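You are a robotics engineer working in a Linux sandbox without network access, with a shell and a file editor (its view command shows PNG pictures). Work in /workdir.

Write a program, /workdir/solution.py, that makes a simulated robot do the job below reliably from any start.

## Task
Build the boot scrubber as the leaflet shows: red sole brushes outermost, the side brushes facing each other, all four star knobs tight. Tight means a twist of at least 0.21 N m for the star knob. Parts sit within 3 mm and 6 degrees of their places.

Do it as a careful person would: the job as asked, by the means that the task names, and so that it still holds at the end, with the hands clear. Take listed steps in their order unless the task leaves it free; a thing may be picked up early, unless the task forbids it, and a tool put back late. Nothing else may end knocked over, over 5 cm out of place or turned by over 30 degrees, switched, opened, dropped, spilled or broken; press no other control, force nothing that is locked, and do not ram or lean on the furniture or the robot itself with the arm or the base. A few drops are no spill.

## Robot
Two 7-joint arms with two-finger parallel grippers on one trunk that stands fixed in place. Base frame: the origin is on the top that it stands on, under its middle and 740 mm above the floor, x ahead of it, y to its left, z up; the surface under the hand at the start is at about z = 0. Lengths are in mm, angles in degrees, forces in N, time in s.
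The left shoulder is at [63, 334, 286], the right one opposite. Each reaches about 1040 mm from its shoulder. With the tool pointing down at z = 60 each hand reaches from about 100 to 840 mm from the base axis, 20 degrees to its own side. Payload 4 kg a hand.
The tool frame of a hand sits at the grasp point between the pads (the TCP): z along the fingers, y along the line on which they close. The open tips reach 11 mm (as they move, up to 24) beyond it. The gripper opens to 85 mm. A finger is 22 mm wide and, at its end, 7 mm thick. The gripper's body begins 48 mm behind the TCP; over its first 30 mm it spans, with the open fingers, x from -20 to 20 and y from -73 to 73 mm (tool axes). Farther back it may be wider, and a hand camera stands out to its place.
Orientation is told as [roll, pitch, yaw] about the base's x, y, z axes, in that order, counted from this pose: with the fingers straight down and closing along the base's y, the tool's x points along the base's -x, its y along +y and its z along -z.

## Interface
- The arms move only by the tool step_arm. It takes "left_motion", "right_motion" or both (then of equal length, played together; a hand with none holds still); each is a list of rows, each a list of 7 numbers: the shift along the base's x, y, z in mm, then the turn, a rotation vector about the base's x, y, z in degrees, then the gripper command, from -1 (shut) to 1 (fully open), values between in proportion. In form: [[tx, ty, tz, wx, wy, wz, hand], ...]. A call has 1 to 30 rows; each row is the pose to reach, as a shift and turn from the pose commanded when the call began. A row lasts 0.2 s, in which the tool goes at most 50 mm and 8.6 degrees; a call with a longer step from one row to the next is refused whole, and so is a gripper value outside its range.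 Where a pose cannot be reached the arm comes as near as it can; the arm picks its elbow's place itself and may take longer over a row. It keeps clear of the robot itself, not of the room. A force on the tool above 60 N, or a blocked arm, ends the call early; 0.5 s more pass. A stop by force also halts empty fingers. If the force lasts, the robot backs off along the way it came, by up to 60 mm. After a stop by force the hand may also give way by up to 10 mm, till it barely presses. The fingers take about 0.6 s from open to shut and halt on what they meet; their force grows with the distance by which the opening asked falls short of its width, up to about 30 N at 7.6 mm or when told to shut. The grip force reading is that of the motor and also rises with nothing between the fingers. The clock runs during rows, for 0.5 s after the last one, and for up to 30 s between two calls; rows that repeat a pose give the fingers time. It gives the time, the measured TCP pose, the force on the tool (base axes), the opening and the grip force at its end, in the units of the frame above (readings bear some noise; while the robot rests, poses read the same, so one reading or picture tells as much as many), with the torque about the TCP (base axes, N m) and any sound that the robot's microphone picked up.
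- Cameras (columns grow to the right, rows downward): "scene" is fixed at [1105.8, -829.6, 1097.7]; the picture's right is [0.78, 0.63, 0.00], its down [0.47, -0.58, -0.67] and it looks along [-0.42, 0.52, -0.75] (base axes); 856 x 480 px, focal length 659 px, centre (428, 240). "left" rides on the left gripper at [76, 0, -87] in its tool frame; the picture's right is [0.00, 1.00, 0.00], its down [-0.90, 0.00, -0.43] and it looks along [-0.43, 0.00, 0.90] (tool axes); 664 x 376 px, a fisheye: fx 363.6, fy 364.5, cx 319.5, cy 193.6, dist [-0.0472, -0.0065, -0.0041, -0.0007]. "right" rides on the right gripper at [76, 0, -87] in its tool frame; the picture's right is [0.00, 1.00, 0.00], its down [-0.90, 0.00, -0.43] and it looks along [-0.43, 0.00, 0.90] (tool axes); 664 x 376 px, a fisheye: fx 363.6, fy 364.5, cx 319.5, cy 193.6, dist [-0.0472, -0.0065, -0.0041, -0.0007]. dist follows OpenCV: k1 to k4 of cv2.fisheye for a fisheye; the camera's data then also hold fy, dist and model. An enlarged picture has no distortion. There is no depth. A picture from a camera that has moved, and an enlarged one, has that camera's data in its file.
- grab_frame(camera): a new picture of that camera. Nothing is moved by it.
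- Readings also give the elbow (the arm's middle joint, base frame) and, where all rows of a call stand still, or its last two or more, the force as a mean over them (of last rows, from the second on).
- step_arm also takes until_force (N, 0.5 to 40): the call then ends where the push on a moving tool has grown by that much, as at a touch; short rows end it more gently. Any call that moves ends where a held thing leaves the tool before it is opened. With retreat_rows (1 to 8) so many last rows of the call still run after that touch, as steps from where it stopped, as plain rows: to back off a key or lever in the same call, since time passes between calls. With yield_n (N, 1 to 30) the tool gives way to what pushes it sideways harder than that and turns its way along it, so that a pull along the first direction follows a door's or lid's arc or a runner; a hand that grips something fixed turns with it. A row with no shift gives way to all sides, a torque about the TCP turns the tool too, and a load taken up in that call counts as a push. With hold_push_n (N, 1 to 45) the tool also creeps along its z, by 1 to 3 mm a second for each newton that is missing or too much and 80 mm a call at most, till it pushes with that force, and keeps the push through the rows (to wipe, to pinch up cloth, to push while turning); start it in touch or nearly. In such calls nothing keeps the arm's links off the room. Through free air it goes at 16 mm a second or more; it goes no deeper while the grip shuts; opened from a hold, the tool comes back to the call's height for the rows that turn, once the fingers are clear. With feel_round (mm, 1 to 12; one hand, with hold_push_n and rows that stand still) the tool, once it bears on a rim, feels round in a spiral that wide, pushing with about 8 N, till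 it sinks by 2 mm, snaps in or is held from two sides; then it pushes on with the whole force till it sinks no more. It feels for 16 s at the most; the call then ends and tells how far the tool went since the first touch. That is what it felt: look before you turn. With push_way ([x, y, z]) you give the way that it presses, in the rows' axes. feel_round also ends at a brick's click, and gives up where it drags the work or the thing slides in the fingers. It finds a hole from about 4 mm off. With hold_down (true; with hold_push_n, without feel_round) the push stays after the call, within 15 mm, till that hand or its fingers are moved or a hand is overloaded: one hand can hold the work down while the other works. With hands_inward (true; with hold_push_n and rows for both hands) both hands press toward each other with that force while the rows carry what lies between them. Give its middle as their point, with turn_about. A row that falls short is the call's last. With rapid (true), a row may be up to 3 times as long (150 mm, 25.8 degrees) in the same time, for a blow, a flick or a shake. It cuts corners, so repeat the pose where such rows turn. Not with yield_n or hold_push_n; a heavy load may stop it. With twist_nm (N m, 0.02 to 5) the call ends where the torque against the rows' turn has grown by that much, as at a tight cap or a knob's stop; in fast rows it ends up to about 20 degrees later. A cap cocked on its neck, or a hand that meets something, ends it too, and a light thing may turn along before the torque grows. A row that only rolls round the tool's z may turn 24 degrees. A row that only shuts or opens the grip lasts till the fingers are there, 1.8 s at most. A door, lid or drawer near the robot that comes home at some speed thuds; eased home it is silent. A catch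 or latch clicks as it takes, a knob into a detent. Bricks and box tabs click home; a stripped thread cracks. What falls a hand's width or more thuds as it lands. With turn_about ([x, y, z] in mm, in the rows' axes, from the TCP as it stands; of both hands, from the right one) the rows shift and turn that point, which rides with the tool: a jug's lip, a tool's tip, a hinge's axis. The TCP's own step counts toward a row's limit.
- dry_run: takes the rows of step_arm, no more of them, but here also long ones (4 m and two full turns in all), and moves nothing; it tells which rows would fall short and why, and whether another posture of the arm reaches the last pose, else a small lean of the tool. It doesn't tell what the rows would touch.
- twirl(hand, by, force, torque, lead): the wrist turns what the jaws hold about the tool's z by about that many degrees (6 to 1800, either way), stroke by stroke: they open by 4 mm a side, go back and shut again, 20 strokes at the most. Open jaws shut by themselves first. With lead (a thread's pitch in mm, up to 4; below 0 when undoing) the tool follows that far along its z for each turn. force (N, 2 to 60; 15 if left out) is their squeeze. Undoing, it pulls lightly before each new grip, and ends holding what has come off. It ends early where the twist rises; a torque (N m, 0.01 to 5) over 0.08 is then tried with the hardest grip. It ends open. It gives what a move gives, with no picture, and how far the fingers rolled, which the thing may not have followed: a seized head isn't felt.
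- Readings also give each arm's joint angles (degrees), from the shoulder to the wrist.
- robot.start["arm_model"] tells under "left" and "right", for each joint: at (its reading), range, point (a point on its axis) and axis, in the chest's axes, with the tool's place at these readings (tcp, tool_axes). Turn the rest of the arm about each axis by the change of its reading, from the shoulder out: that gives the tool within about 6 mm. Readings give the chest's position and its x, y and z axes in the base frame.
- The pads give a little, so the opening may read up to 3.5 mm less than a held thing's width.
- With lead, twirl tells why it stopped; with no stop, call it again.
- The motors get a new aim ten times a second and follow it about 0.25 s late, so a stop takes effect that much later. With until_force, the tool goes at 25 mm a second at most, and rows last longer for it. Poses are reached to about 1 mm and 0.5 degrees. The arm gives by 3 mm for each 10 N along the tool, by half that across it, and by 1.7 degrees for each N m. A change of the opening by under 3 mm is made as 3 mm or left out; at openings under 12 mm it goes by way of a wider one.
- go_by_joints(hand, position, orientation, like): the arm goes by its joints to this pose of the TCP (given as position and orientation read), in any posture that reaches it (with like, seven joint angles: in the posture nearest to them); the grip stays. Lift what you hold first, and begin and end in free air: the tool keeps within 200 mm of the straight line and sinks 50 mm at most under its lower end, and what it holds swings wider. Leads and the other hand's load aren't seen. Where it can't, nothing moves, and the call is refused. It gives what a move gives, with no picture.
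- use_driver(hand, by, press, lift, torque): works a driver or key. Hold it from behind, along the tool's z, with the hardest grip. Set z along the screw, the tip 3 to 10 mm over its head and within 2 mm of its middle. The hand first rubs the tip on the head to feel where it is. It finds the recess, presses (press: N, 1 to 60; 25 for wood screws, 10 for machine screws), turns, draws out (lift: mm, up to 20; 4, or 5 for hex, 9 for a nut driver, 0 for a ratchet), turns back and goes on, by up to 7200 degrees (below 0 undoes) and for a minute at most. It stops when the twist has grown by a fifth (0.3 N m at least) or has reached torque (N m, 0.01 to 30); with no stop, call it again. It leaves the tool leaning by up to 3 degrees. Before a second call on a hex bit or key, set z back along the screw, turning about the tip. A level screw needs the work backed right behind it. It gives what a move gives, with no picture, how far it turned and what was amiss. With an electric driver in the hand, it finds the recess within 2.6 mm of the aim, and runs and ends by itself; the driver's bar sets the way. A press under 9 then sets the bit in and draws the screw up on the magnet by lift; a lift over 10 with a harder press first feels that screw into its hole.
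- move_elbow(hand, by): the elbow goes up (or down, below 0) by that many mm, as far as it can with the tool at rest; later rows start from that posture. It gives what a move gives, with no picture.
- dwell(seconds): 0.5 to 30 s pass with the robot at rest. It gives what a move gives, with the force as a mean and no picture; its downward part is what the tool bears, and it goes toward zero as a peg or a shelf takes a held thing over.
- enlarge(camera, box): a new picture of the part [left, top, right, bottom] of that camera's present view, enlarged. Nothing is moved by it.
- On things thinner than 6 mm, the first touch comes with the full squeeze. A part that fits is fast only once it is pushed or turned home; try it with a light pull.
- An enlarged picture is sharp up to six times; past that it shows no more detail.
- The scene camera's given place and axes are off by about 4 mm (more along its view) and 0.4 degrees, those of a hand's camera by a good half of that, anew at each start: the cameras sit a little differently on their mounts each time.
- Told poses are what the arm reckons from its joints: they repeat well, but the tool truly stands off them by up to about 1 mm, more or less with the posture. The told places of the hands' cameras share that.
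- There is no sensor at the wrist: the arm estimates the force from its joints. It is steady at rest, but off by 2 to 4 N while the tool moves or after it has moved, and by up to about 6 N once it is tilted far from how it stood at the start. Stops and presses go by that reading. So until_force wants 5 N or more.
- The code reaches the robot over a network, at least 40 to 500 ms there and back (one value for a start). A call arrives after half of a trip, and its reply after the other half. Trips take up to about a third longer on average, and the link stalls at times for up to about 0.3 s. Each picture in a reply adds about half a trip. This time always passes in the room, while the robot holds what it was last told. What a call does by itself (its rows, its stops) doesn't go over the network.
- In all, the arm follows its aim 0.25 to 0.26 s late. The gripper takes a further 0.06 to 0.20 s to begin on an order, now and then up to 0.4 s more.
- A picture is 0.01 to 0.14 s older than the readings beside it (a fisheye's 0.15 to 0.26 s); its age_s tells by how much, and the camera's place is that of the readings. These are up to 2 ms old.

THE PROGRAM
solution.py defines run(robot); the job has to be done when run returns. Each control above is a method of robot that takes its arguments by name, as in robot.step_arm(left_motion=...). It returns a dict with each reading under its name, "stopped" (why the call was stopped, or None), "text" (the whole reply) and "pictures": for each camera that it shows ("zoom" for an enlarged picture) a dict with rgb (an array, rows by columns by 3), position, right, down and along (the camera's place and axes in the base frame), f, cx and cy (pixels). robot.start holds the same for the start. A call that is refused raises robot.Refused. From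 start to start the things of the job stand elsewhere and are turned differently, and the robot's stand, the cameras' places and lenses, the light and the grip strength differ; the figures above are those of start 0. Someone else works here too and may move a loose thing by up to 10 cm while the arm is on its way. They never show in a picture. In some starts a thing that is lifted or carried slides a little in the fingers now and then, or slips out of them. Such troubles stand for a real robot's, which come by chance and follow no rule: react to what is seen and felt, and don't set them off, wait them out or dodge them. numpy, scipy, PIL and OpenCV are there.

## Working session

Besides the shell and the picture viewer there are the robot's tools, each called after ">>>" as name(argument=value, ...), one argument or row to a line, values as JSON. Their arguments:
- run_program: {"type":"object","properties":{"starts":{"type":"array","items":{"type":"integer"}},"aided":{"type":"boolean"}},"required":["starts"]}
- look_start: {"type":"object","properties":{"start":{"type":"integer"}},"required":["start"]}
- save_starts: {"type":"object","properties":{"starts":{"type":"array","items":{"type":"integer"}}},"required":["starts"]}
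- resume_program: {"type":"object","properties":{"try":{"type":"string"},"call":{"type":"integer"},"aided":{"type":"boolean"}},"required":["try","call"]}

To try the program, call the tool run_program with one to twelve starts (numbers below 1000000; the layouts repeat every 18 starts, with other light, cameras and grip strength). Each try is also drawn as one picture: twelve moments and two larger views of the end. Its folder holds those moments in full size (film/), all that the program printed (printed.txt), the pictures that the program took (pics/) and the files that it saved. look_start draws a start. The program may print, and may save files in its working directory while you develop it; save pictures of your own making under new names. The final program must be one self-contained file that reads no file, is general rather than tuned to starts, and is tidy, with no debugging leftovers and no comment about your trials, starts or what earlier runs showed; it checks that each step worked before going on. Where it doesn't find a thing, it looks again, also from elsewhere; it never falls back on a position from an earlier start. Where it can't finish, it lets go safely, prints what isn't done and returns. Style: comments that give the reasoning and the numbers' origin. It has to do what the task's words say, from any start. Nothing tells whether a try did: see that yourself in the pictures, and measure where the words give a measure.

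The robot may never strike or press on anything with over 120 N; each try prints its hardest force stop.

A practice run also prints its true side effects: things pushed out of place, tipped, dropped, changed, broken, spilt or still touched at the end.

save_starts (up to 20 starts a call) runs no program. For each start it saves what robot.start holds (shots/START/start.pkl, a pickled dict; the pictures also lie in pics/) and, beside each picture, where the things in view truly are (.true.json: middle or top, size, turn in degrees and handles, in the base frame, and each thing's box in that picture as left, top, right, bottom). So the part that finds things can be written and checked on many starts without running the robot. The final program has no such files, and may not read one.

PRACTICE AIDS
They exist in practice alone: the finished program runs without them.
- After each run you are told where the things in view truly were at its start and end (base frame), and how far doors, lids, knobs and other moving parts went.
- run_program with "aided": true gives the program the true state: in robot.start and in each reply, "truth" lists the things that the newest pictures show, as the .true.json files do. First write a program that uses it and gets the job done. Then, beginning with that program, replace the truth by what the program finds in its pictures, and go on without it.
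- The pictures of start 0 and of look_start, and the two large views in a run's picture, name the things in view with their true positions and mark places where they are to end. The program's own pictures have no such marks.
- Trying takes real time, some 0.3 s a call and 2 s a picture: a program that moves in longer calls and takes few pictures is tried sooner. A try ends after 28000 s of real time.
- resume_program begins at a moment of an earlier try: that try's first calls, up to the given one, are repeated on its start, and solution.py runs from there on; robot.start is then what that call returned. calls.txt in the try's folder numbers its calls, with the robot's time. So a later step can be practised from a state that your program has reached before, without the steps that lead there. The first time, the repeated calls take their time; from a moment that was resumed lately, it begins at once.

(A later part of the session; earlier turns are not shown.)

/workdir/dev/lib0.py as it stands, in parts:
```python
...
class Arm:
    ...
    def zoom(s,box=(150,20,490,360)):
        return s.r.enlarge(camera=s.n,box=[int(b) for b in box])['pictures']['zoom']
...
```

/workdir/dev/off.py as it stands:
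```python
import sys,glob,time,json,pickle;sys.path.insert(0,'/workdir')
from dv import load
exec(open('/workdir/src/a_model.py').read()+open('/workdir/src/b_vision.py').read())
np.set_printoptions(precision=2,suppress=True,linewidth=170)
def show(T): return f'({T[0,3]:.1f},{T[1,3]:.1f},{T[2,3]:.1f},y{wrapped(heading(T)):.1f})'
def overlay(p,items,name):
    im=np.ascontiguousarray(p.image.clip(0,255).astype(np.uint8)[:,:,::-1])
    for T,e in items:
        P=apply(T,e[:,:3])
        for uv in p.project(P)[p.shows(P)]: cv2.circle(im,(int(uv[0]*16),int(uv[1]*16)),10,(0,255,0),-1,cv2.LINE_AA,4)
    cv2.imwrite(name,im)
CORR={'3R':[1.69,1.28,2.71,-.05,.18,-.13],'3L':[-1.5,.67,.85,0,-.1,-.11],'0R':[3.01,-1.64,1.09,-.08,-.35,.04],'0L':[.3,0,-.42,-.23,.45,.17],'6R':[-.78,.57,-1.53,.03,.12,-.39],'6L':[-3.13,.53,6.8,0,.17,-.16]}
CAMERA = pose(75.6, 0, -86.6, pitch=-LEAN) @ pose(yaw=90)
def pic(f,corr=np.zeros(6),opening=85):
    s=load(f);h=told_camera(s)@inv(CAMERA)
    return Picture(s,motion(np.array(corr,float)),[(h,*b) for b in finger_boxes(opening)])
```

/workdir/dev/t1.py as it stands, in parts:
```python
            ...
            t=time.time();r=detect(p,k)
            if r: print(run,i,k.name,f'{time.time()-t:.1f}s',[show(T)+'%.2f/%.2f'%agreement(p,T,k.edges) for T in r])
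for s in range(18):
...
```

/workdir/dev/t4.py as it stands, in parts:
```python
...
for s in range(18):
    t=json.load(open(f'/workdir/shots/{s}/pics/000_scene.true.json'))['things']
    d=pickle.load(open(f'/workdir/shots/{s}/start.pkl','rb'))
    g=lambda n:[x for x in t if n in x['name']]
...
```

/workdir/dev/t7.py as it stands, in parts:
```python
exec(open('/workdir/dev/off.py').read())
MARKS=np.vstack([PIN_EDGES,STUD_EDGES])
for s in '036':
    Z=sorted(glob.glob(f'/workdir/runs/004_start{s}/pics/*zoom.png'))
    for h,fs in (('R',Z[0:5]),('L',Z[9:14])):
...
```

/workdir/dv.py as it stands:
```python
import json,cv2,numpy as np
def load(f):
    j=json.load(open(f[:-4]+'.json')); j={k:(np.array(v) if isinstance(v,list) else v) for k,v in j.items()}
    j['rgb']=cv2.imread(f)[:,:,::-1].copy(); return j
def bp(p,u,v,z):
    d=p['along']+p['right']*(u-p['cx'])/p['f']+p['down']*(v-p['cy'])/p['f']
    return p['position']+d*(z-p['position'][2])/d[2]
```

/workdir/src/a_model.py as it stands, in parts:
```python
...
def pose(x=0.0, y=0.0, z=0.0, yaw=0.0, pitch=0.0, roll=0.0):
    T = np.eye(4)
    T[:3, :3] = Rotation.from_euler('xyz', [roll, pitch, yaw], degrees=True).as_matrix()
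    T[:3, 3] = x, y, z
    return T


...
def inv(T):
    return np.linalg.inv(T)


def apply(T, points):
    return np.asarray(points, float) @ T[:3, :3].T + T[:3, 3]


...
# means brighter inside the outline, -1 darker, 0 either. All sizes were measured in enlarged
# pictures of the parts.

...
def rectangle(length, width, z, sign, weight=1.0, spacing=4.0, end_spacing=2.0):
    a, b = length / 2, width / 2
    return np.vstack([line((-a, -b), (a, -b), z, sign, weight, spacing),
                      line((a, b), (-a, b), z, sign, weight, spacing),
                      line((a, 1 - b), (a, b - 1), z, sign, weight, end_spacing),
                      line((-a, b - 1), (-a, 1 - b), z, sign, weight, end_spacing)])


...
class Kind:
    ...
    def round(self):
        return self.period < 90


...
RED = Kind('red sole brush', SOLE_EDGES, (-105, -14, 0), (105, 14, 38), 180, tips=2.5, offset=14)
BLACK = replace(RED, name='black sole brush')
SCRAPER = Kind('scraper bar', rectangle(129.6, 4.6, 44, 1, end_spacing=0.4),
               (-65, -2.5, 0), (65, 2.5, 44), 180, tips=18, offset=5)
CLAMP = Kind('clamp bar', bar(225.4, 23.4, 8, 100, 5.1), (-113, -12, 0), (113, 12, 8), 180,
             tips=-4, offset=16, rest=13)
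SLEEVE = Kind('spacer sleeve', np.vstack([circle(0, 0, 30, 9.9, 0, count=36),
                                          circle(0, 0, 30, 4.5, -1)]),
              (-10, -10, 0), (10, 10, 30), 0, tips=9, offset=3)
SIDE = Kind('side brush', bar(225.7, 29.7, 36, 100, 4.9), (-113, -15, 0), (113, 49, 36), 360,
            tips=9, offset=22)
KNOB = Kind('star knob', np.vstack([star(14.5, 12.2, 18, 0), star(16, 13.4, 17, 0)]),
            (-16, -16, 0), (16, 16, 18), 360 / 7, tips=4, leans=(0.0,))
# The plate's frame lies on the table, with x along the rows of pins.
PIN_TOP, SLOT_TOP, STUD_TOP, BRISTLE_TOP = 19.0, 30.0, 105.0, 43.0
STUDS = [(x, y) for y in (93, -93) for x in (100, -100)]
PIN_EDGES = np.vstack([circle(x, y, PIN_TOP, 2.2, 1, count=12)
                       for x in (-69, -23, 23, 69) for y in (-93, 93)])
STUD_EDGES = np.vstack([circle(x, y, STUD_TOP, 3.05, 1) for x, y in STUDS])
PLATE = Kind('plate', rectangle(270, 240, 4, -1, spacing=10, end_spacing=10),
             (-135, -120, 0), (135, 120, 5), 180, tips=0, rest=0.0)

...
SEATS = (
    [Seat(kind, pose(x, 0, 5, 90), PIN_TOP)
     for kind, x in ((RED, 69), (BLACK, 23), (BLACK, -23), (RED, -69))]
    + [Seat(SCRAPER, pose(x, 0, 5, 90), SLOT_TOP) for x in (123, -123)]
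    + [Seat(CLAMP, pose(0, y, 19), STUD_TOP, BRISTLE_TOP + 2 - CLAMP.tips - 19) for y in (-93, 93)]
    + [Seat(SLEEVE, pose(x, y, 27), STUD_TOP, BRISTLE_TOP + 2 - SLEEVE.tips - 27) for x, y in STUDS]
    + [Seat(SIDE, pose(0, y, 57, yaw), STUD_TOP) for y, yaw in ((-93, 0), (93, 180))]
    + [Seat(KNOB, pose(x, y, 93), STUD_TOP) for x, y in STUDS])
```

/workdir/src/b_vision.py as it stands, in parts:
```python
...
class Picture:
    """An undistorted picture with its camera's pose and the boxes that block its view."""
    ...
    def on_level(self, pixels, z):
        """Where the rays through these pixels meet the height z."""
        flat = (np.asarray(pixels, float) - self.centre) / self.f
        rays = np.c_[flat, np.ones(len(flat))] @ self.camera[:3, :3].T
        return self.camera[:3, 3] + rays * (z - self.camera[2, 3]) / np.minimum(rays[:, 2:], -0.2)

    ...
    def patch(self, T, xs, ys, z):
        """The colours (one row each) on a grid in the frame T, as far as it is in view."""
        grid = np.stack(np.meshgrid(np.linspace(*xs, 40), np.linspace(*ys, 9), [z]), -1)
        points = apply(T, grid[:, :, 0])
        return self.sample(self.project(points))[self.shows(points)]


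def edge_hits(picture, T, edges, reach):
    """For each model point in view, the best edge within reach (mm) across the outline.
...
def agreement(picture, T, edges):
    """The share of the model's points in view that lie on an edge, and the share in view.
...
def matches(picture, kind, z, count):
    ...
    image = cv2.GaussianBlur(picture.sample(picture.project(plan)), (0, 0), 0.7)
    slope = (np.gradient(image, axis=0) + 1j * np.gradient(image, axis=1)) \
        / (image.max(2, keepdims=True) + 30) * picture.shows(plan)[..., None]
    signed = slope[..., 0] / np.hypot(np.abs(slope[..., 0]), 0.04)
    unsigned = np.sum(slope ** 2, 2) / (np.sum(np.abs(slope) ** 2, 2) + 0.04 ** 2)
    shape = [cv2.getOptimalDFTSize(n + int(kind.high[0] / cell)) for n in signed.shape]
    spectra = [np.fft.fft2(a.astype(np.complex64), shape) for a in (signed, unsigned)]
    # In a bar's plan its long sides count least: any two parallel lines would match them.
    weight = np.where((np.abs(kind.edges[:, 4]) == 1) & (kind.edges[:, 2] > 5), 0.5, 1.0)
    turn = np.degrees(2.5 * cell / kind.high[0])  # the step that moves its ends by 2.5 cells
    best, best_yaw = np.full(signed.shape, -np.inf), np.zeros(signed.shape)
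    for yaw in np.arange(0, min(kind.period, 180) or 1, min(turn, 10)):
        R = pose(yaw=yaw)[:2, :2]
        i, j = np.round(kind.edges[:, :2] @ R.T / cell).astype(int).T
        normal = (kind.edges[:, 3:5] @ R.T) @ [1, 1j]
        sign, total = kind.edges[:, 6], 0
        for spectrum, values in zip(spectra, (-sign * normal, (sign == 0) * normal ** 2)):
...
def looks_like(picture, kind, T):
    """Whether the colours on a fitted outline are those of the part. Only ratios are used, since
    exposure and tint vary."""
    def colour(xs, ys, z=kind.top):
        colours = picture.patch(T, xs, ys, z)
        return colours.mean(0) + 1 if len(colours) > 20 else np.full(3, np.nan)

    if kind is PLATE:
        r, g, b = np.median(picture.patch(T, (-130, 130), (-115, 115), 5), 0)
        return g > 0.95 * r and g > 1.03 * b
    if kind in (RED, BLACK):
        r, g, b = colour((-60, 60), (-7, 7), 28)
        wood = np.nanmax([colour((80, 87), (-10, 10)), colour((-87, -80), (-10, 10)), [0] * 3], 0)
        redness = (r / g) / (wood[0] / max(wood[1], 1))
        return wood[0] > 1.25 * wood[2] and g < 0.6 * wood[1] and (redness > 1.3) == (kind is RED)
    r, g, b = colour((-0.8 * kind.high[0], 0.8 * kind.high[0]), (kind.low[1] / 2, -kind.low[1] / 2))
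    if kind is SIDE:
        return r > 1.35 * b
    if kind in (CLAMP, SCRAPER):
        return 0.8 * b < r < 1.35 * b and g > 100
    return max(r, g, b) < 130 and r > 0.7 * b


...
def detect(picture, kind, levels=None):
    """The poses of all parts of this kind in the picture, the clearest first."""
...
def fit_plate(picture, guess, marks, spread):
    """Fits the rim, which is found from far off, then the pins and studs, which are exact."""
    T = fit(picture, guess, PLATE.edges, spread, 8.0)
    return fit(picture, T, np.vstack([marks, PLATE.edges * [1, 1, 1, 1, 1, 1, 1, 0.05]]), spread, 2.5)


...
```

```bash
cd /workdir && cat > dev/t8.py <<'EOF'
exec(open('/workdir/dev/off.py').read())
MARKS=np.vstack([PIN_EDGES,STUD_EDGES])
ims=[]
for s,q in (('0',(537,-67,0,.7)),('3',(570,40,0,.6))):
    Z=sorted(glob.glob(f'/workdir/runs/004_start{s}/pics/*zoom.png'))
    for h,fs in (('R',Z[0:5]),('L',Z[9:14])):
        for f in fs:
            p=pic(f,CORR[s+h]);T=fit_plate(p,pose(*q),MARKS,(3,3,.01,.01,.01,1))
            e=rectangle(270,240,5,-1,spacing=10,end_spacing=10);H=edge_hits(p,T,e,4)
            W=apply(inv(T),p.on_level(H[1],5));d=np.sum((W-H[0][:,:3])*H[0][:,3:6],1)
            c=apply(inv(T),p.camera[:3,3])
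            print(s,h,c.round(),[round(float(np.median(d[m])),1) if (m:=(H[0][:,3:5]@n>.9)&(H[3]>.5)).sum()>3 else None for n in ((1,0),(-1,0),(0,1),(0,-1))])
EOF
python3 dev/t8.py
```

```text
0 R [  3.  -3. 327.] [1.3, None, 1.1, 1.0]
0 R [  2.   6. 327.] [0.8, 0.8, 0.6, None]
0 R [  2. 120. 297.] [1.4, 0.9, -0.0, 2.6]
0 R [ -46. -159.  296.] [2.0, 0.7, 2.3, 0.6]
0 R [100.  -3. 257.] [0.4, 1.7, 1.0, 1.2]
0 L [  2.  -0. 331.] [1.1, None, 0.9, 1.1]
0 L [ -0.  -4. 331.] [0.9, 1.0, None, 0.8]
0 L [  -2. -120.  301.] [1.3, 1.1, 2.6, 0.1]
0 L [-37. 160. 301.] [1.7, 0.7, 0.1, None]
0 L [101.  -2. 260.] [0.4, None, 0.9, 1.2]
3 R [  2.  -2. 326.] [1.0, None, 0.9, 0.9]
3 R [  1.   2. 326.] [1.1, 0.9, 0.9, None]
3 R [  3. 117. 297.] [1.2, 1.1, 0.2, 2.2]
3 R [ -42. -157.  297.] [1.4, 1.0, None, 2.2]
3 R [ 99.  -3. 257.] [0.3, None, 0.9, 1.2]
3 L [  2.   2. 329.] [0.9, None, 0.9, 1.0]
3 L [  2.  -1. 329.] [1.0, 1.3, None, 0.9]
3 L [   1. -117.  300.] [1.1, 1.1, 2.0, 0.3]
3 L [-40. 160. 299.] [1.3, 0.8, 0.2, None]
3 L [100.   2. 260.] [0.2, None, 1.1, 1.3]
```

```bash
cd /workdir && python3 - <<'EOF'
s=open('src/a_model.py').read()
s=s.replace("19.0, 30.0, 105.0, 43.0","19.0, 30.0, 105.0, 46.0")
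s=s.replace("rectangle(270, 240, 4, -1, spacing=10, end_spacing=10),\n             (-135, -120, 0), (135, 120, 5)","rectangle(270, 240, 7.7, -1, spacing=10, end_spacing=10),\n             (-135, -120, 0), (135, 120, 8)")
s=s.replace("pose(x, 0, 5, 90)","pose(x, 0, 8, 90)").replace("pose(0, y, 19)","pose(0, y, 22)").replace("CLAMP.tips - 19","CLAMP.tips - 22").replace("pose(x, y, 27)","pose(x, y, 30)").replace("SLEEVE.tips - 27","SLEEVE.tips - 30").replace("pose(0, y, 57, yaw)","pose(0, y, 60, yaw)").replace("pose(x, y, 93)","pose(x, y, 96)")
open('src/a_model.py','w').write(s)
s=open('src/b_vision.py').read()
s=s.replace("weight = np.where((np.abs(kind.edges[:, 4]) == 1) & (kind.edges[:, 2] > 5), 0.5, 1.0)","weight = np.where((np.abs(kind.edges[:, 4]) == 1) & (kind is not PLATE), 0.5, 1.0)")
s=s.replace("(-115, 115), 5), 0)","(-115, 115), 8), 0)")
open('src/b_vision.py','w').write(s)
EOF
cat > dev/t9.py <<'EOF'
exec(open('/workdir/dev/off.py').read())
ll=looks_like
looks_like=lambda *a:True
for s in range(18):
    d=pickle.load(open(f'/workdir/shots/{s}/start.pkl','rb'));p=Picture(d['pictures']['scene'])
    P=[x for x in json.load(open(f'/workdir/shots/{s}/pics/000_scene.true.json'))['things'] if 'plate' in x['name']][0]
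    out=[]
    for T in detect(p,PLATE):
        r,g,b=np.median(p.patch(T,(-130,130),(-115,115),8),0)
        out.append(f"{'*' if np.linalg.norm(T[:2,3]-P['centre'][:2])<35 else ' '}{show(T)} {agreement(p,T,PLATE.edges)[0]:.2f} g/r {g/r:.2f} g/b {g/b:.2f} gg/rb {g*g/r/b:.2f}")
    print(s,' | '.join(out))
for s in '036':
    Z=sorted(glob.glob(f'/workdir/runs/004_start{s}/pics/*zoom.png'))
    for i,h in ((6,'R'),(15,'L'),(5,'R'),(14,'L'),(0,'R')):
        p=pic(Z[i],CORR[s+h])
        for k in (RED,SCRAPER,SLEEVE,CLAMP,SIDE,KNOB,PLATE):
            r=detect(p,k)
            if r: print(s,i,k.name,[show(T)+'%.2f/%.2f'%agreement(p,T,k.edges)+('' if ll(p,k,T) or (k is RED and ll(p,BLACK,T)) else ' X') for T in r])
EOF
python3 dev/t9.py
```

```text
0 *(550.9,-77.5,8.2,y0.4) 0.90 g/r 1.05 g/b 1.32 gg/rb 1.39 |  (571.4,-379.0,1.8,y90.3) 0.71 g/r 0.92 g/b 1.22 gg/rb 1.12 |  (475.2,-377.8,-3.7,y90.0) 0.59 g/r 0.92 g/b 0.94 gg/rb 0.87
1 *(511.3,7.1,10.3,y1.8) 0.90 g/r 1.17 g/b 1.36 gg/rb 1.59 |  (522.2,-321.3,-4.5,y89.1) 0.74 g/r 1.00 g/b 1.17 gg/rb 1.16 |  (438.6,-332.1,-0.9,y179.2) 0.62 g/r 0.88 g/b 0.92 gg/rb 0.81
2 *(617.3,-17.2,2.1,y2.4) 0.90 g/r 1.06 g/b 1.19 gg/rb 1.25 |  (621.0,-314.0,13.7,y176.4) 0.62 g/r 0.97 g/b 1.00 gg/rb 0.98
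3 *(577.9,39.4,2.4,y0.5) 0.90 g/r 1.16 g/b 1.27 gg/rb 1.47 |  (483.7,-299.5,1.7,y88.6) 0.52 g/r 0.80 g/b 0.90 gg/rb 0.72 |  (509.6,330.0,0.9,y0.8) 0.51 g/r 0.84 g/b 1.20 gg/rb 1.01
4 *(499.5,-12.8,2.1,y4.8) 0.92 g/r 1.21 g/b 1.20 gg/rb 1.45 |  (520.4,-329.9,-4.8,y90.9) 0.63 g/r 1.02 g/b 1.14 gg/rb 1.17 |  (426.8,-331.9,-5.2,y90.8) 0.52 g/r 1.03 g/b 0.87 gg/rb 0.90
5 *(463.0,40.8,7.9,y-0.1) 0.94 g/r 1.17 g/b 1.20 gg/rb 1.40 |  (445.9,-274.7,3.3,y87.8) 0.65 g/r 1.12 g/b 0.90 gg/rb 1.00 |  (537.2,-281.6,-0.3,y88.4) 0.61 g/r 1.06 g/b 0.98 gg/rb 1.04
6 *(471.2,-12.4,14.4,y175.5) 0.94 g/r 1.21 g/b 1.24 gg/rb 1.51 |  (528.6,-333.3,-0.8,y93.9) 0.54 g/r 1.02 g/b 1.16 gg/rb 1.18
7 *(527.1,-14.5,15.4,y174.8) 0.92 g/r 1.13 g/b 1.29 gg/rb 1.46 |  (551.0,-334.0,14.7,y91.3) 0.73 g/r 0.96 g/b 1.25 gg/rb 1.20 |  (451.8,-333.4,6.0,y91.1) 0.57 g/r 1.00 g/b 0.94 gg/rb 0.94
8 *(519.5,3.1,5.7,y178.3) 0.94 g/r 1.25 g/b 1.34 gg/rb 1.68 |  (510.2,-330.5,-0.3,y177.9) 0.58 g/r 0.95 g/b 0.89 gg/rb 0.85
9 *(467.4,-20.3,5.8,y178.0) 0.92 g/r 1.14 g/b 1.22 gg/rb 1.39 |  (517.9,320.8,2.0,y94.7) 0.47 g/r 0.99 g/b 0.91 gg/rb 0.90
10 *(512.8,-26.8,3.6,y0.7) 0.96 g/r 1.13 g/b 1.26 gg/rb 1.42 |  (508.0,-298.6,0.6,y177.1) 0.56 g/r 0.98 g/b 0.98 gg/rb 0.97 |  (541.8,292.5,17.2,y88.5) 0.51 g/r 0.96 g/b 0.96 gg/rb 0.91
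11 *(515.2,40.3,6.9,y1.9) 0.94 g/r 1.20 g/b 1.43 gg/rb 1.72 |  (441.9,380.1,-3.3,y1.8) 0.55 g/r 1.01 g/b 1.07 gg/rb 1.08 |  (437.2,-275.8,5.7,y89.8) 0.49 g/r 0.77 g/b 0.84 gg/rb 0.65
12 *(530.6,-26.5,12.8,y0.2) 0.85 g/r 1.16 g/b 1.22 gg/rb 1.42 |  (433.6,279.2,-1.9,y4.4) 0.69 g/r 0.91 g/b 1.13 gg/rb 1.03 |  (464.2,-291.7,3.3,y0.7) 0.57 g/r 0.84 g/b 1.03 gg/rb 0.87
13 *(579.2,-76.1,3.6,y-0.3) 0.88 g/r 1.17 g/b 1.27 gg/rb 1.49 |  (570.2,223.0,-13.4,y3.3) 0.71 g/r 0.91 g/b 1.10 gg/rb 1.00
14 *(506.0,48.3,13.7,y-0.8) 0.94 g/r 1.16 g/b 1.16 gg/rb 1.35 |  (523.2,369.7,16.6,y89.9) 0.53 g/r 0.98 g/b 0.87 gg/rb 0.85
15 *(567.6,-12.5,3.9,y178.1) 0.56 g/r 1.21 g/b 1.39 gg/rb 1.69 |  (584.0,307.3,21.7,y89.8) 0.53 g/r 1.09 g/b 0.92 gg/rb 1.00
16 *(513.3,-17.6,7.3,y175.1) 0.96 g/r 1.11 g/b 1.27 gg/rb 1.40 |  (531.7,-360.9,4.3,y87.3) 0.68 g/r 0.94 g/b 1.20 gg/rb 1.13 |  (433.4,-349.9,-0.3,y86.8) 0.51 g/r 1.05 g/b 0.92 gg/rb 0.97
17 *(584.0,-0.8,9.3,y176.1) 0.91 g/r 1.20 g/b 1.41 gg/rb 1.69 |  (609.8,324.8,-16.4,y2.3) 0.66 g/r 1.03 g/b 0.93 gg/rb 0.95 |  (613.6,-361.7,-1.6,y0.2) 0.66 g/r 0.71 g/b 1.15 gg/rb 0.82
0 6 red sole brush ['(588.6,-332.6,4.7,y90.4)0.98/1.00', '(530.7,-332.9,4.7,y90.3)0.95/1.00', '(472.8,-333.2,4.5,y90.3)0.93/1.00', '(646.4,-332.3,4.5,y90.4)0.88/1.00', '(646.5,-394.7,6.2,y90.4)0.48/1.00 X', '(530.8,-397.1,1.8,y90.2)0.45/1.00 X']
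0 6 scraper bar ['(416.0,-336.2,2.0,y90.2)1.00/1.00', '(376.4,-336.4,3.0,y90.2)1.00/1.00', '(576.2,-304.7,12.2,y90.3)0.62/1.00 X', '(628.9,-303.4,9.1,y90.4)0.55/1.00 X', '(597.7,-301.2,1.9,y90.5)0.52/1.00 X', '(491.6,-303.7,7.7,y90.3)0.51/1.00 X', '(491.9,-365.4,7.5,y90.3)0.50/1.00 X', '(629.6,-364.7,7.7,y90.4)0.50/1.00 X', '(544.3,-302.8,5.9,y90.4)0.50/1.00 X', '(544.8,-365.3,6.6,y90.4)0.50/1.00 X']
0 6 spacer sleeve ['(500.5,-482.7,4.8,y3.1)0.94/1.00', '(640.3,-481.9,4.8,y4.1)0.94/1.00', '(570.4,-482.3,4.8,y2.6)0.91/1.00', '(585.1,-292.6,4.8,y0.1)0.52/1.00', '(644.0,-288.6,4.9,y0.0)0.48/1.00', '(589.1,-403.2,4.8,y6.2)0.48/1.00']
0 6 side brush ['(479.3,-320.0,3.7,y-89.7)0.52/1.00', '(486.9,-246.0,9.7,y-179.8)0.47/1.00 X']
0 6 star knob ['(470.2,-287.2,4.8,y2.1)0.46/1.00']
0 6 plate ['(497.6,-334.1,9.5,y0.3)0.66/0.93 X', '(541.2,-312.2,10.5,y0.5)0.61/1.00 X', '(548.4,-388.8,-2.0,y0.4)0.60/0.92 X']
0 15 red sole brush ['(447.9,210.9,51.9,y90.0)0.87/1.00 X', '(540.8,211.1,51.8,y90.0)0.81/1.00 X']
0 15 scraper bar ['(345.6,94.2,10.9,y90.0)0.97/0.87', '(497.1,195.9,-3.7,y90.1)0.61/1.00 X', '(653.4,172.1,5.3,y89.9)0.50/1.00', '(603.6,172.0,5.2,y89.9)0.50/1.00', '(586.3,250.6,4.9,y90.0)0.50/1.00', '(530.3,164.6,4.7,y90.0)0.50/1.00 X', '(398.3,195.7,-3.8,y90.0)0.48/1.00 X', '(493.5,98.4,-3.5,y-0.5)0.47/1.00 X']
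0 15 spacer sleeve ['(417.8,235.1,5.3,y-0.0)0.50/1.00 X', '(504.1,274.8,4.9,y0.0)0.47/1.00 X']
0 15 clamp bar ['(602.2,209.7,12.5,y90.0)0.97/1.00', '(655.9,210.0,13.2,y90.0)0.95/0.88']
0 15 side brush ['(543.4,209.5,4.2,y90.0)1.00/1.00', '(443.5,209.5,4.5,y90.0)1.00/1.00']
0 15 star knob ['(435.4,368.2,4.6,y25.1)0.63/1.00', '(506.4,368.6,5.0,y24.9)0.61/1.00', '(576.5,368.6,5.1,y24.1)0.54/1.00']
0 15 plate ['(515.1,271.7,-3.4,y0.0)0.46/0.93']
0 5 red sole brush ['(587.7,-331.7,4.7,y90.3)0.97/1.00', '(529.8,-332.1,4.9,y90.3)0.96/1.00', '(645.4,-331.4,4.9,y90.4)0.91/1.00', '(472.1,-332.4,4.8,y90.3)0.91/1.00']
0 5 scraper bar ['(522.4,-365.3,5.6,y90.5)0.69/1.00 X', '(597.8,-328.2,-7.4,y90.3)0.67/1.00 X', '(575.3,-301.5,4.1,y90.3)0.64/1.00 X', '(628.0,-302.7,8.6,y90.3)0.59/1.00 X', '(490.2,-365.8,4.3,y90.5)0.57/1.00 X', '(543.9,-364.9,6.8,y90.5)0.50/1.00 X', '(628.5,-364.2,7.9,y90.3)0.50/1.00 X', '(490.6,-303.3,7.8,y90.2)0.50/1.00 X', '(543.4,-302.6,6.7,y90.3)0.50/1.00 X', '(575.6,-365.3,4.4,y90.4)0.50/1.00 X']
0 5 spacer sleeve ['(639.4,-481.0,4.8,y4.8)0.96/1.00', '(569.6,-481.4,4.8,y4.0)0.92/1.00', '(588.3,-401.8,4.8,y1.2)0.49/1.00', '(645.1,-401.8,4.8,y0.0)0.49/1.00', '(585.8,-291.4,5.1,y-0.0)0.49/1.00', '(530.3,-401.7,5.2,y0.0)0.47/1.00', '(640.2,-295.7,4.7,y0.0)0.46/1.00']
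0 5 side brush ['(588.1,-318.8,4.6,y-89.7)0.46/1.00', '(642.6,-318.5,5.1,y90.3)0.45/1.00 X']
0 5 star knob ['(587.0,-265.9,4.9,y-0.0)0.47/1.00']
0 5 plate ['(562.5,-346.5,-2.5,y90.3)0.54/0.91 X']
0 14 red sole brush ['(541.3,209.7,51.5,y90.1)0.97/1.00 X', '(448.3,210.0,50.9,y90.0)0.67/0.90 X']
0 14 scraper bar ['(497.6,194.3,-5.1,y90.1)0.61/1.00 X', '(398.8,194.5,-4.4,y89.9)0.51/1.00 X', '(457.8,254.2,4.8,y90.0)0.50/1.00 X', '(636.8,249.3,4.8,y90.1)0.50/1.00', '(654.2,170.5,4.9,y89.9)0.50/1.00', '(604.2,170.8,5.3,y89.9)0.50/1.00', '(586.9,249.4,4.6,y90.1)0.50/1.00', '(530.8,163.4,4.7,y90.1)0.50/1.00 X']
0 14 clamp bar ['(656.8,208.4,12.1,y90.0)1.00/1.00', '(602.8,208.5,12.3,y90.0)0.98/1.00']
0 14 side brush ['(544.0,208.3,4.2,y90.1)1.00/1.00', '(444.1,208.1,5.1,y90.0)1.00/0.86']
0 14 star knob ['(506.7,365.5,5.5,y26.2)0.67/1.00', '(646.3,365.5,5.6,y26.6)0.65/1.00', '(576.9,367.2,5.0,y24.6)0.58/1.00']
0 14 plate ['(553.3,270.2,-3.2,y0.1)0.65/0.93 X']
0 0 plate ['(537.2,-67.9,0.1,y0.4)0.84/0.59', '(553.2,-82.0,-2.0,y90.4)0.64/0.83']
3 6 red sole brush ['(492.3,-256.8,5.1,y88.8)0.86/1.00', '(665.6,-260.5,5.3,y88.8)0.85/1.00', '(607.9,-259.3,5.3,y88.8)0.82/1.00', '(550.2,-258.1,5.5,y88.8)0.79/1.00', '(548.5,-322.0,2.6,y88.6)0.47/1.00 X']
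3 6 scraper bar ['(396.1,-257.6,3.9,y88.7)1.00/1.00', '(435.5,-258.2,2.7,y88.7)1.00/1.00', '(541.8,-291.0,6.1,y88.8)0.73/1.00 X', '(543.2,-222.3,4.6,y88.8)0.70/1.00 X', '(649.4,-230.8,7.1,y88.8)0.66/1.00 X', '(596.5,-228.8,4.2,y88.8)0.58/1.00 X', '(647.5,-292.3,10.4,y88.7)0.54/1.00 X', '(595.0,-292.7,3.9,y88.7)0.52/1.00 X', '(511.5,-227.8,6.8,y88.8)0.50/1.00 X', '(510.3,-290.2,7.0,y88.9)0.50/1.00 X']
3 6 spacer sleeve ['(655.5,-409.9,4.8,y4.3)0.94/1.00', '(515.9,-407.0,4.8,y3.9)0.93/1.00', '(585.7,-408.4,4.7,y0.1)0.92/1.00', '(605.6,-219.0,4.8,y-0.0)0.50/1.00', '(492.2,-291.4,5.1,y-0.0)0.47/1.00']
3 6 side brush ['(600.6,-172.2,9.1,y178.7)0.45/1.00 X']
3 6 star knob ['(492.3,-318.9,4.8,y33.4)0.45/1.00']
3 6 plate ['(561.3,-314.8,4.3,y-1.2)0.54/0.90 X']
3 15 red sole brush ['(461.6,334.9,52.2,y90.8)0.98/1.00 X', '(554.4,336.2,52.1,y90.8)0.97/1.00 X']
3 15 scraper bar ['(510.7,320.6,-3.3,y90.9)0.60/1.00 X', '(508.5,223.3,-2.6,y0.7)0.55/1.00 X', '(362.4,245.7,11.5,y88.8)0.50/1.00', '(600.5,297.6,5.0,y90.9)0.50/1.00', '(470.1,379.5,5.0,y90.8)0.50/1.00 X', '(650.5,298.3,4.9,y90.9)0.50/1.00', '(599.3,376.5,4.9,y90.8)0.50/1.00', '(412.0,318.9,-3.5,y90.7)0.49/1.00 X']
3 15 spacer sleeve ['(313.8,227.5,4.9,y0.0)0.48/1.00', '(431.2,329.7,5.4,y0.0)0.45/1.00']
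3 15 clamp bar ['(669.0,336.9,14.2,y90.8)0.97/0.83', '(615.6,335.7,12.9,y90.8)0.91/1.00']
3 15 side brush ['(556.8,334.8,4.8,y90.8)1.00/1.00', '(457.0,333.4,5.0,y90.8)0.97/1.00', '(523.7,292.5,5.6,y90.9)0.48/1.00']
3 15 star knob ['(517.6,493.4,4.9,y24.1)0.67/1.00', '(446.6,491.7,4.9,y26.1)0.59/1.00', '(587.7,494.3,5.2,y24.6)0.54/1.00']
3 5 red sole brush ['(549.1,-257.9,5.5,y88.8)0.93/1.00', '(664.6,-260.4,5.2,y88.8)0.84/1.00', '(606.9,-259.2,5.5,y88.7)0.82/1.00', '(491.4,-256.7,5.4,y88.7)0.81/1.00']
3 5 scraper bar ['(541.6,-289.6,12.8,y88.8)0.72/1.00 X', '(541.2,-225.7,-1.0,y88.6)0.70/1.00 X', '(647.9,-231.6,9.3,y88.8)0.61/1.00 X', '(562.2,-291.4,6.1,y88.8)0.50/1.00 X', '(646.8,-293.1,7.4,y88.7)0.50/1.00 X', '(510.7,-228.0,7.9,y88.7)0.50/1.00 X', '(593.9,-292.4,5.1,y88.7)0.50/1.00 X', '(595.3,-228.4,3.7,y88.7)0.50/1.00 X', '(509.4,-289.8,8.1,y88.9)0.50/1.00 X', '(563.4,-228.6,6.0,y88.8)0.50/1.00 X']
3 5 spacer sleeve ['(654.6,-410.0,4.8,y4.5)0.96/1.00', '(584.7,-408.5,4.8,y3.5)0.94/1.00', '(663.7,-216.7,4.9,y0.0)0.51/1.00', '(662.5,-330.6,5.0,y-0.0)0.50/1.00', '(494.3,-324.9,5.1,y-0.0)0.47/1.00', '(604.4,-328.5,5.0,y-0.0)0.46/1.00', '(547.6,-327.9,5.1,y0.0)0.46/1.00']
3 5 side brush ['(508.1,-168.7,5.1,y178.7)0.53/0.56 X', '(599.5,-172.2,9.1,y178.7)0.45/0.98 X']
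3 5 star knob ['(490.9,-209.6,5.1,y2.1)0.47/1.00']
3 5 plate ['(566.0,-251.7,-10.7,y178.7)0.74/0.65 X', '(577.8,-273.6,-1.3,y88.7)0.55/0.66 X']
3 14 red sole brush ['(554.1,335.8,52.1,y90.9)1.00/1.00 X', '(461.3,334.4,52.6,y90.8)0.92/0.91 X']
3 14 scraper bar ['(510.6,320.0,-3.2,y90.9)0.59/1.00 X', '(667.5,298.2,5.1,y90.7)0.50/1.00', '(617.7,297.3,4.9,y90.7)0.50/1.00', '(616.5,376.2,5.0,y90.9)0.50/1.00', '(544.2,289.1,4.9,y90.9)0.50/1.00 X', '(567.5,380.4,5.1,y90.9)0.50/1.00 X', '(411.6,318.2,-4.0,y90.6)0.50/1.00 X']
3 14 spacer sleeve ['(518.5,275.4,5.0,y-0.0)0.49/1.00 X', '(430.2,387.2,5.2,y-0.0)0.48/1.00']
3 14 clamp bar ['(669.4,335.9,12.8,y90.9)0.95/1.00', '(615.4,335.1,13.2,y90.9)0.86/1.00']
3 14 side brush ['(556.7,334.3,4.9,y90.9)1.00/1.00', '(456.9,332.6,5.8,y90.8)0.88/0.91']
3 14 star knob ['(657.8,494.5,5.0,y24.9)0.59/1.00', '(517.4,492.8,4.7,y25.4)0.58/1.00', '(587.3,493.8,5.0,y25.4)0.58/1.00']
3 14 plate ['(565.2,396.2,-2.9,y0.9)0.64/0.93 X', '(587.0,290.3,-7.3,y90.8)0.51/0.95 X']
3 0 red sole brush ['(616.1,-90.7,0.7,y0.6)0.48/0.74 X']
3 0 scraper bar ['(637.7,194.4,9.0,y0.7)0.47/1.00']
3 0 clamp bar ['(606.5,-87.3,10.4,y0.6)0.46/0.71 X']
3 0 plate ['(569.4,40.1,-0.2,y0.5)0.89/0.57']
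6 6 red sole brush ['(552.0,-283.3,5.0,y94.0)1.00/1.00', '(494.2,-287.3,5.0,y94.0)0.98/1.00', '(609.7,-279.3,5.0,y94.0)0.92/1.00', '(436.4,-291.3,4.8,y94.0)0.91/1.00']
6 6 scraper bar ['(339.8,-300.8,2.3,y94.0)1.00/1.00', '(380.0,-298.0,2.3,y93.9)1.00/1.00', '(563.1,-315.9,5.4,y94.1)0.68/1.00 X', '(509.9,-320.0,3.5,y94.1)0.61/1.00 X', '(542.2,-318.6,-0.4,y93.9)0.56/1.00 X', '(453.2,-261.4,9.6,y94.0)0.56/1.00 X', '(590.9,-250.3,4.8,y94.0)0.50/1.00 X', '(456.8,-323.1,5.9,y94.0)0.50/1.00 X', '(594.9,-313.2,7.2,y94.0)0.50/1.00 X', '(505.2,-251.0,5.9,y94.0)0.50/1.00 X']
6 6 spacer sleeve ['(543.4,-434.1,5.0,y0.0)0.94/1.00', '(613.2,-429.4,4.7,y-0.0)0.94/1.00', '(473.7,-438.9,5.0,y0.0)0.94/0.91', '(604.4,-236.0,5.0,y0.0)0.54/1.00', '(498.6,-357.5,5.2,y0.0)0.53/1.00', '(613.7,-350.4,5.0,y-0.0)0.49/1.00', '(547.0,-243.4,4.8,y0.4)0.48/1.00']
6 6 side brush ['(444.7,-203.9,10.6,y-176.1)0.47/1.00 X']
6 6 plate ['(512.9,-280.9,-6.7,y4.0)0.60/0.97 X', '(437.8,-284.4,-11.6,y4.0)0.55/0.92 X', '(527.6,-299.9,-1.3,y94.0)0.51/1.00 X']
6 15 red sole brush ['(498.1,269.5,51.2,y88.3)0.90/1.00 X', '(405.3,272.3,51.4,y88.3)0.89/1.00 X']
6 15 scraper bar ['(298.0,142.4,11.3,y90.0)0.97/0.79', '(453.8,255.7,-4.5,y88.2)0.62/1.00 X', '(354.4,258.2,-5.9,y88.2)0.54/1.00 X', '(415.9,316.4,4.9,y88.3)0.50/1.00 X', '(455.1,288.2,4.9,y88.3)0.50/1.00 X', '(542.3,229.1,5.0,y88.3)0.50/1.00', '(592.0,227.6,5.0,y88.2)0.50/1.00', '(562.0,306.9,5.3,y88.2)0.50/1.00']
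6 15 spacer sleeve ['(376.6,326.5,5.1,y-0.0)0.48/1.00 X', '(461.0,324.0,4.9,y-0.0)0.46/1.00 X', '(375.7,289.9,4.9,y0.0)0.45/1.00']
6 15 clamp bar ['(559.3,266.3,12.4,y88.2)0.95/1.00', '(612.9,264.9,13.0,y88.2)0.77/0.91']
6 15 side brush ['(500.5,268.0,4.3,y88.3)1.00/1.00', '(400.6,271.0,4.5,y88.3)1.00/1.00']
6 15 star knob ['(468.4,428.1,5.0,y23.0)0.60/1.00', '(397.6,430.0,5.0,y22.1)0.58/1.00', '(538.6,425.9,4.9,y22.5)0.56/1.00']
6 15 plate ['(432.7,315.0,-5.5,y88.3)0.47/0.98 X']
6 5 red sole brush ['(551.1,-282.8,5.0,y94.0)1.00/1.00', '(493.4,-286.8,5.0,y94.0)0.96/1.00', '(435.6,-290.8,5.0,y94.0)0.92/0.94', '(608.9,-278.7,4.9,y94.0)0.91/1.00']
6 5 scraper bar ['(590.6,-248.5,1.5,y94.0)0.77/1.00 X', '(483.0,-251.3,4.3,y93.9)0.70/1.00 X', '(560.9,-278.6,-7.0,y94.0)0.69/1.00 X', '(487.3,-321.6,0.6,y94.0)0.62/1.00 X', '(536.4,-246.0,-0.3,y94.0)0.62/1.00 X', '(593.9,-312.5,8.2,y94.0)0.50/1.00 X', '(451.3,-254.0,6.4,y94.0)0.50/1.00 X', '(509.2,-318.7,6.2,y94.0)0.50/1.00 X', '(504.7,-255.7,5.2,y94.0)0.50/1.00 X', '(456.2,-322.2,7.2,y94.1)0.50/1.00 X']
6 5 spacer sleeve ['(612.4,-428.7,4.8,y0.0)0.94/1.00', '(542.6,-433.6,5.0,y-0.0)0.94/1.00', '(597.2,-220.5,5.0,y-0.0)0.57/1.00', '(547.5,-242.5,4.8,y0.0)0.50/1.00', '(550.8,-351.7,4.9,y0.0)0.48/1.00', '(547.8,-286.2,5.3,y0.1)0.47/1.00', '(497.9,-356.4,5.3,y1.3)0.46/1.00']
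6 5 side brush ['(498.1,-198.4,7.4,y-176.1)0.53/0.68 X']
6 5 star knob ['(607.3,-239.9,5.0,y25.0)0.55/1.00', '(546.3,-216.8,5.0,y2.8)0.46/1.00', '(487.4,-220.7,4.2,y6.5)0.46/1.00']
6 5 plate ['(511.3,-341.3,-0.7,y4.0)0.68/0.62 X', '(508.3,-281.3,-4.8,y4.0)0.64/0.62 X']
6 14 red sole brush ['(498.3,269.1,51.7,y88.3)0.94/1.00 X', '(405.4,271.9,51.8,y88.3)0.87/1.00 X']
6 14 scraper bar ['(454.5,263.9,1.9,y88.4)0.61/1.00 X', '(355.2,258.0,-4.2,y88.5)0.54/1.00 X', '(354.9,287.6,-8.6,y88.1)0.54/1.00 X', '(592.4,227.0,4.8,y88.3)0.50/1.00', '(612.0,305.1,5.3,y88.2)0.50/1.00', '(542.5,228.4,4.9,y88.3)0.50/1.00', '(544.9,307.2,4.7,y88.3)0.50/1.00', '(416.1,316.0,4.9,y88.3)0.50/1.00 X', '(486.4,223.0,5.0,y88.3)0.50/1.00 X']
6 14 spacer sleeve ['(461.6,262.5,5.3,y-0.0)0.49/1.00 X']
6 14 clamp bar ['(559.7,265.7,12.8,y88.3)0.98/1.00', '(613.5,264.1,12.9,y88.2)0.95/1.00']
6 14 side brush ['(500.9,267.4,4.7,y88.3)1.00/1.00', '(401.0,270.5,4.8,y88.3)1.00/1.00']
6 14 star knob ['(468.6,426.0,5.9,y24.2)0.65/1.00', '(539.0,425.5,5.1,y22.9)0.53/1.00', '(609.8,422.6,4.6,y24.1)0.52/1.00']
6 14 plate ['(512.2,329.1,-2.7,y178.3)0.65/0.94 X']
6 0 spacer sleeve ['(458.0,180.5,4.9,y0.0)0.45/1.00']
6 0 plate ['(464.4,-5.6,-0.4,y175.8)0.88/0.57']
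```

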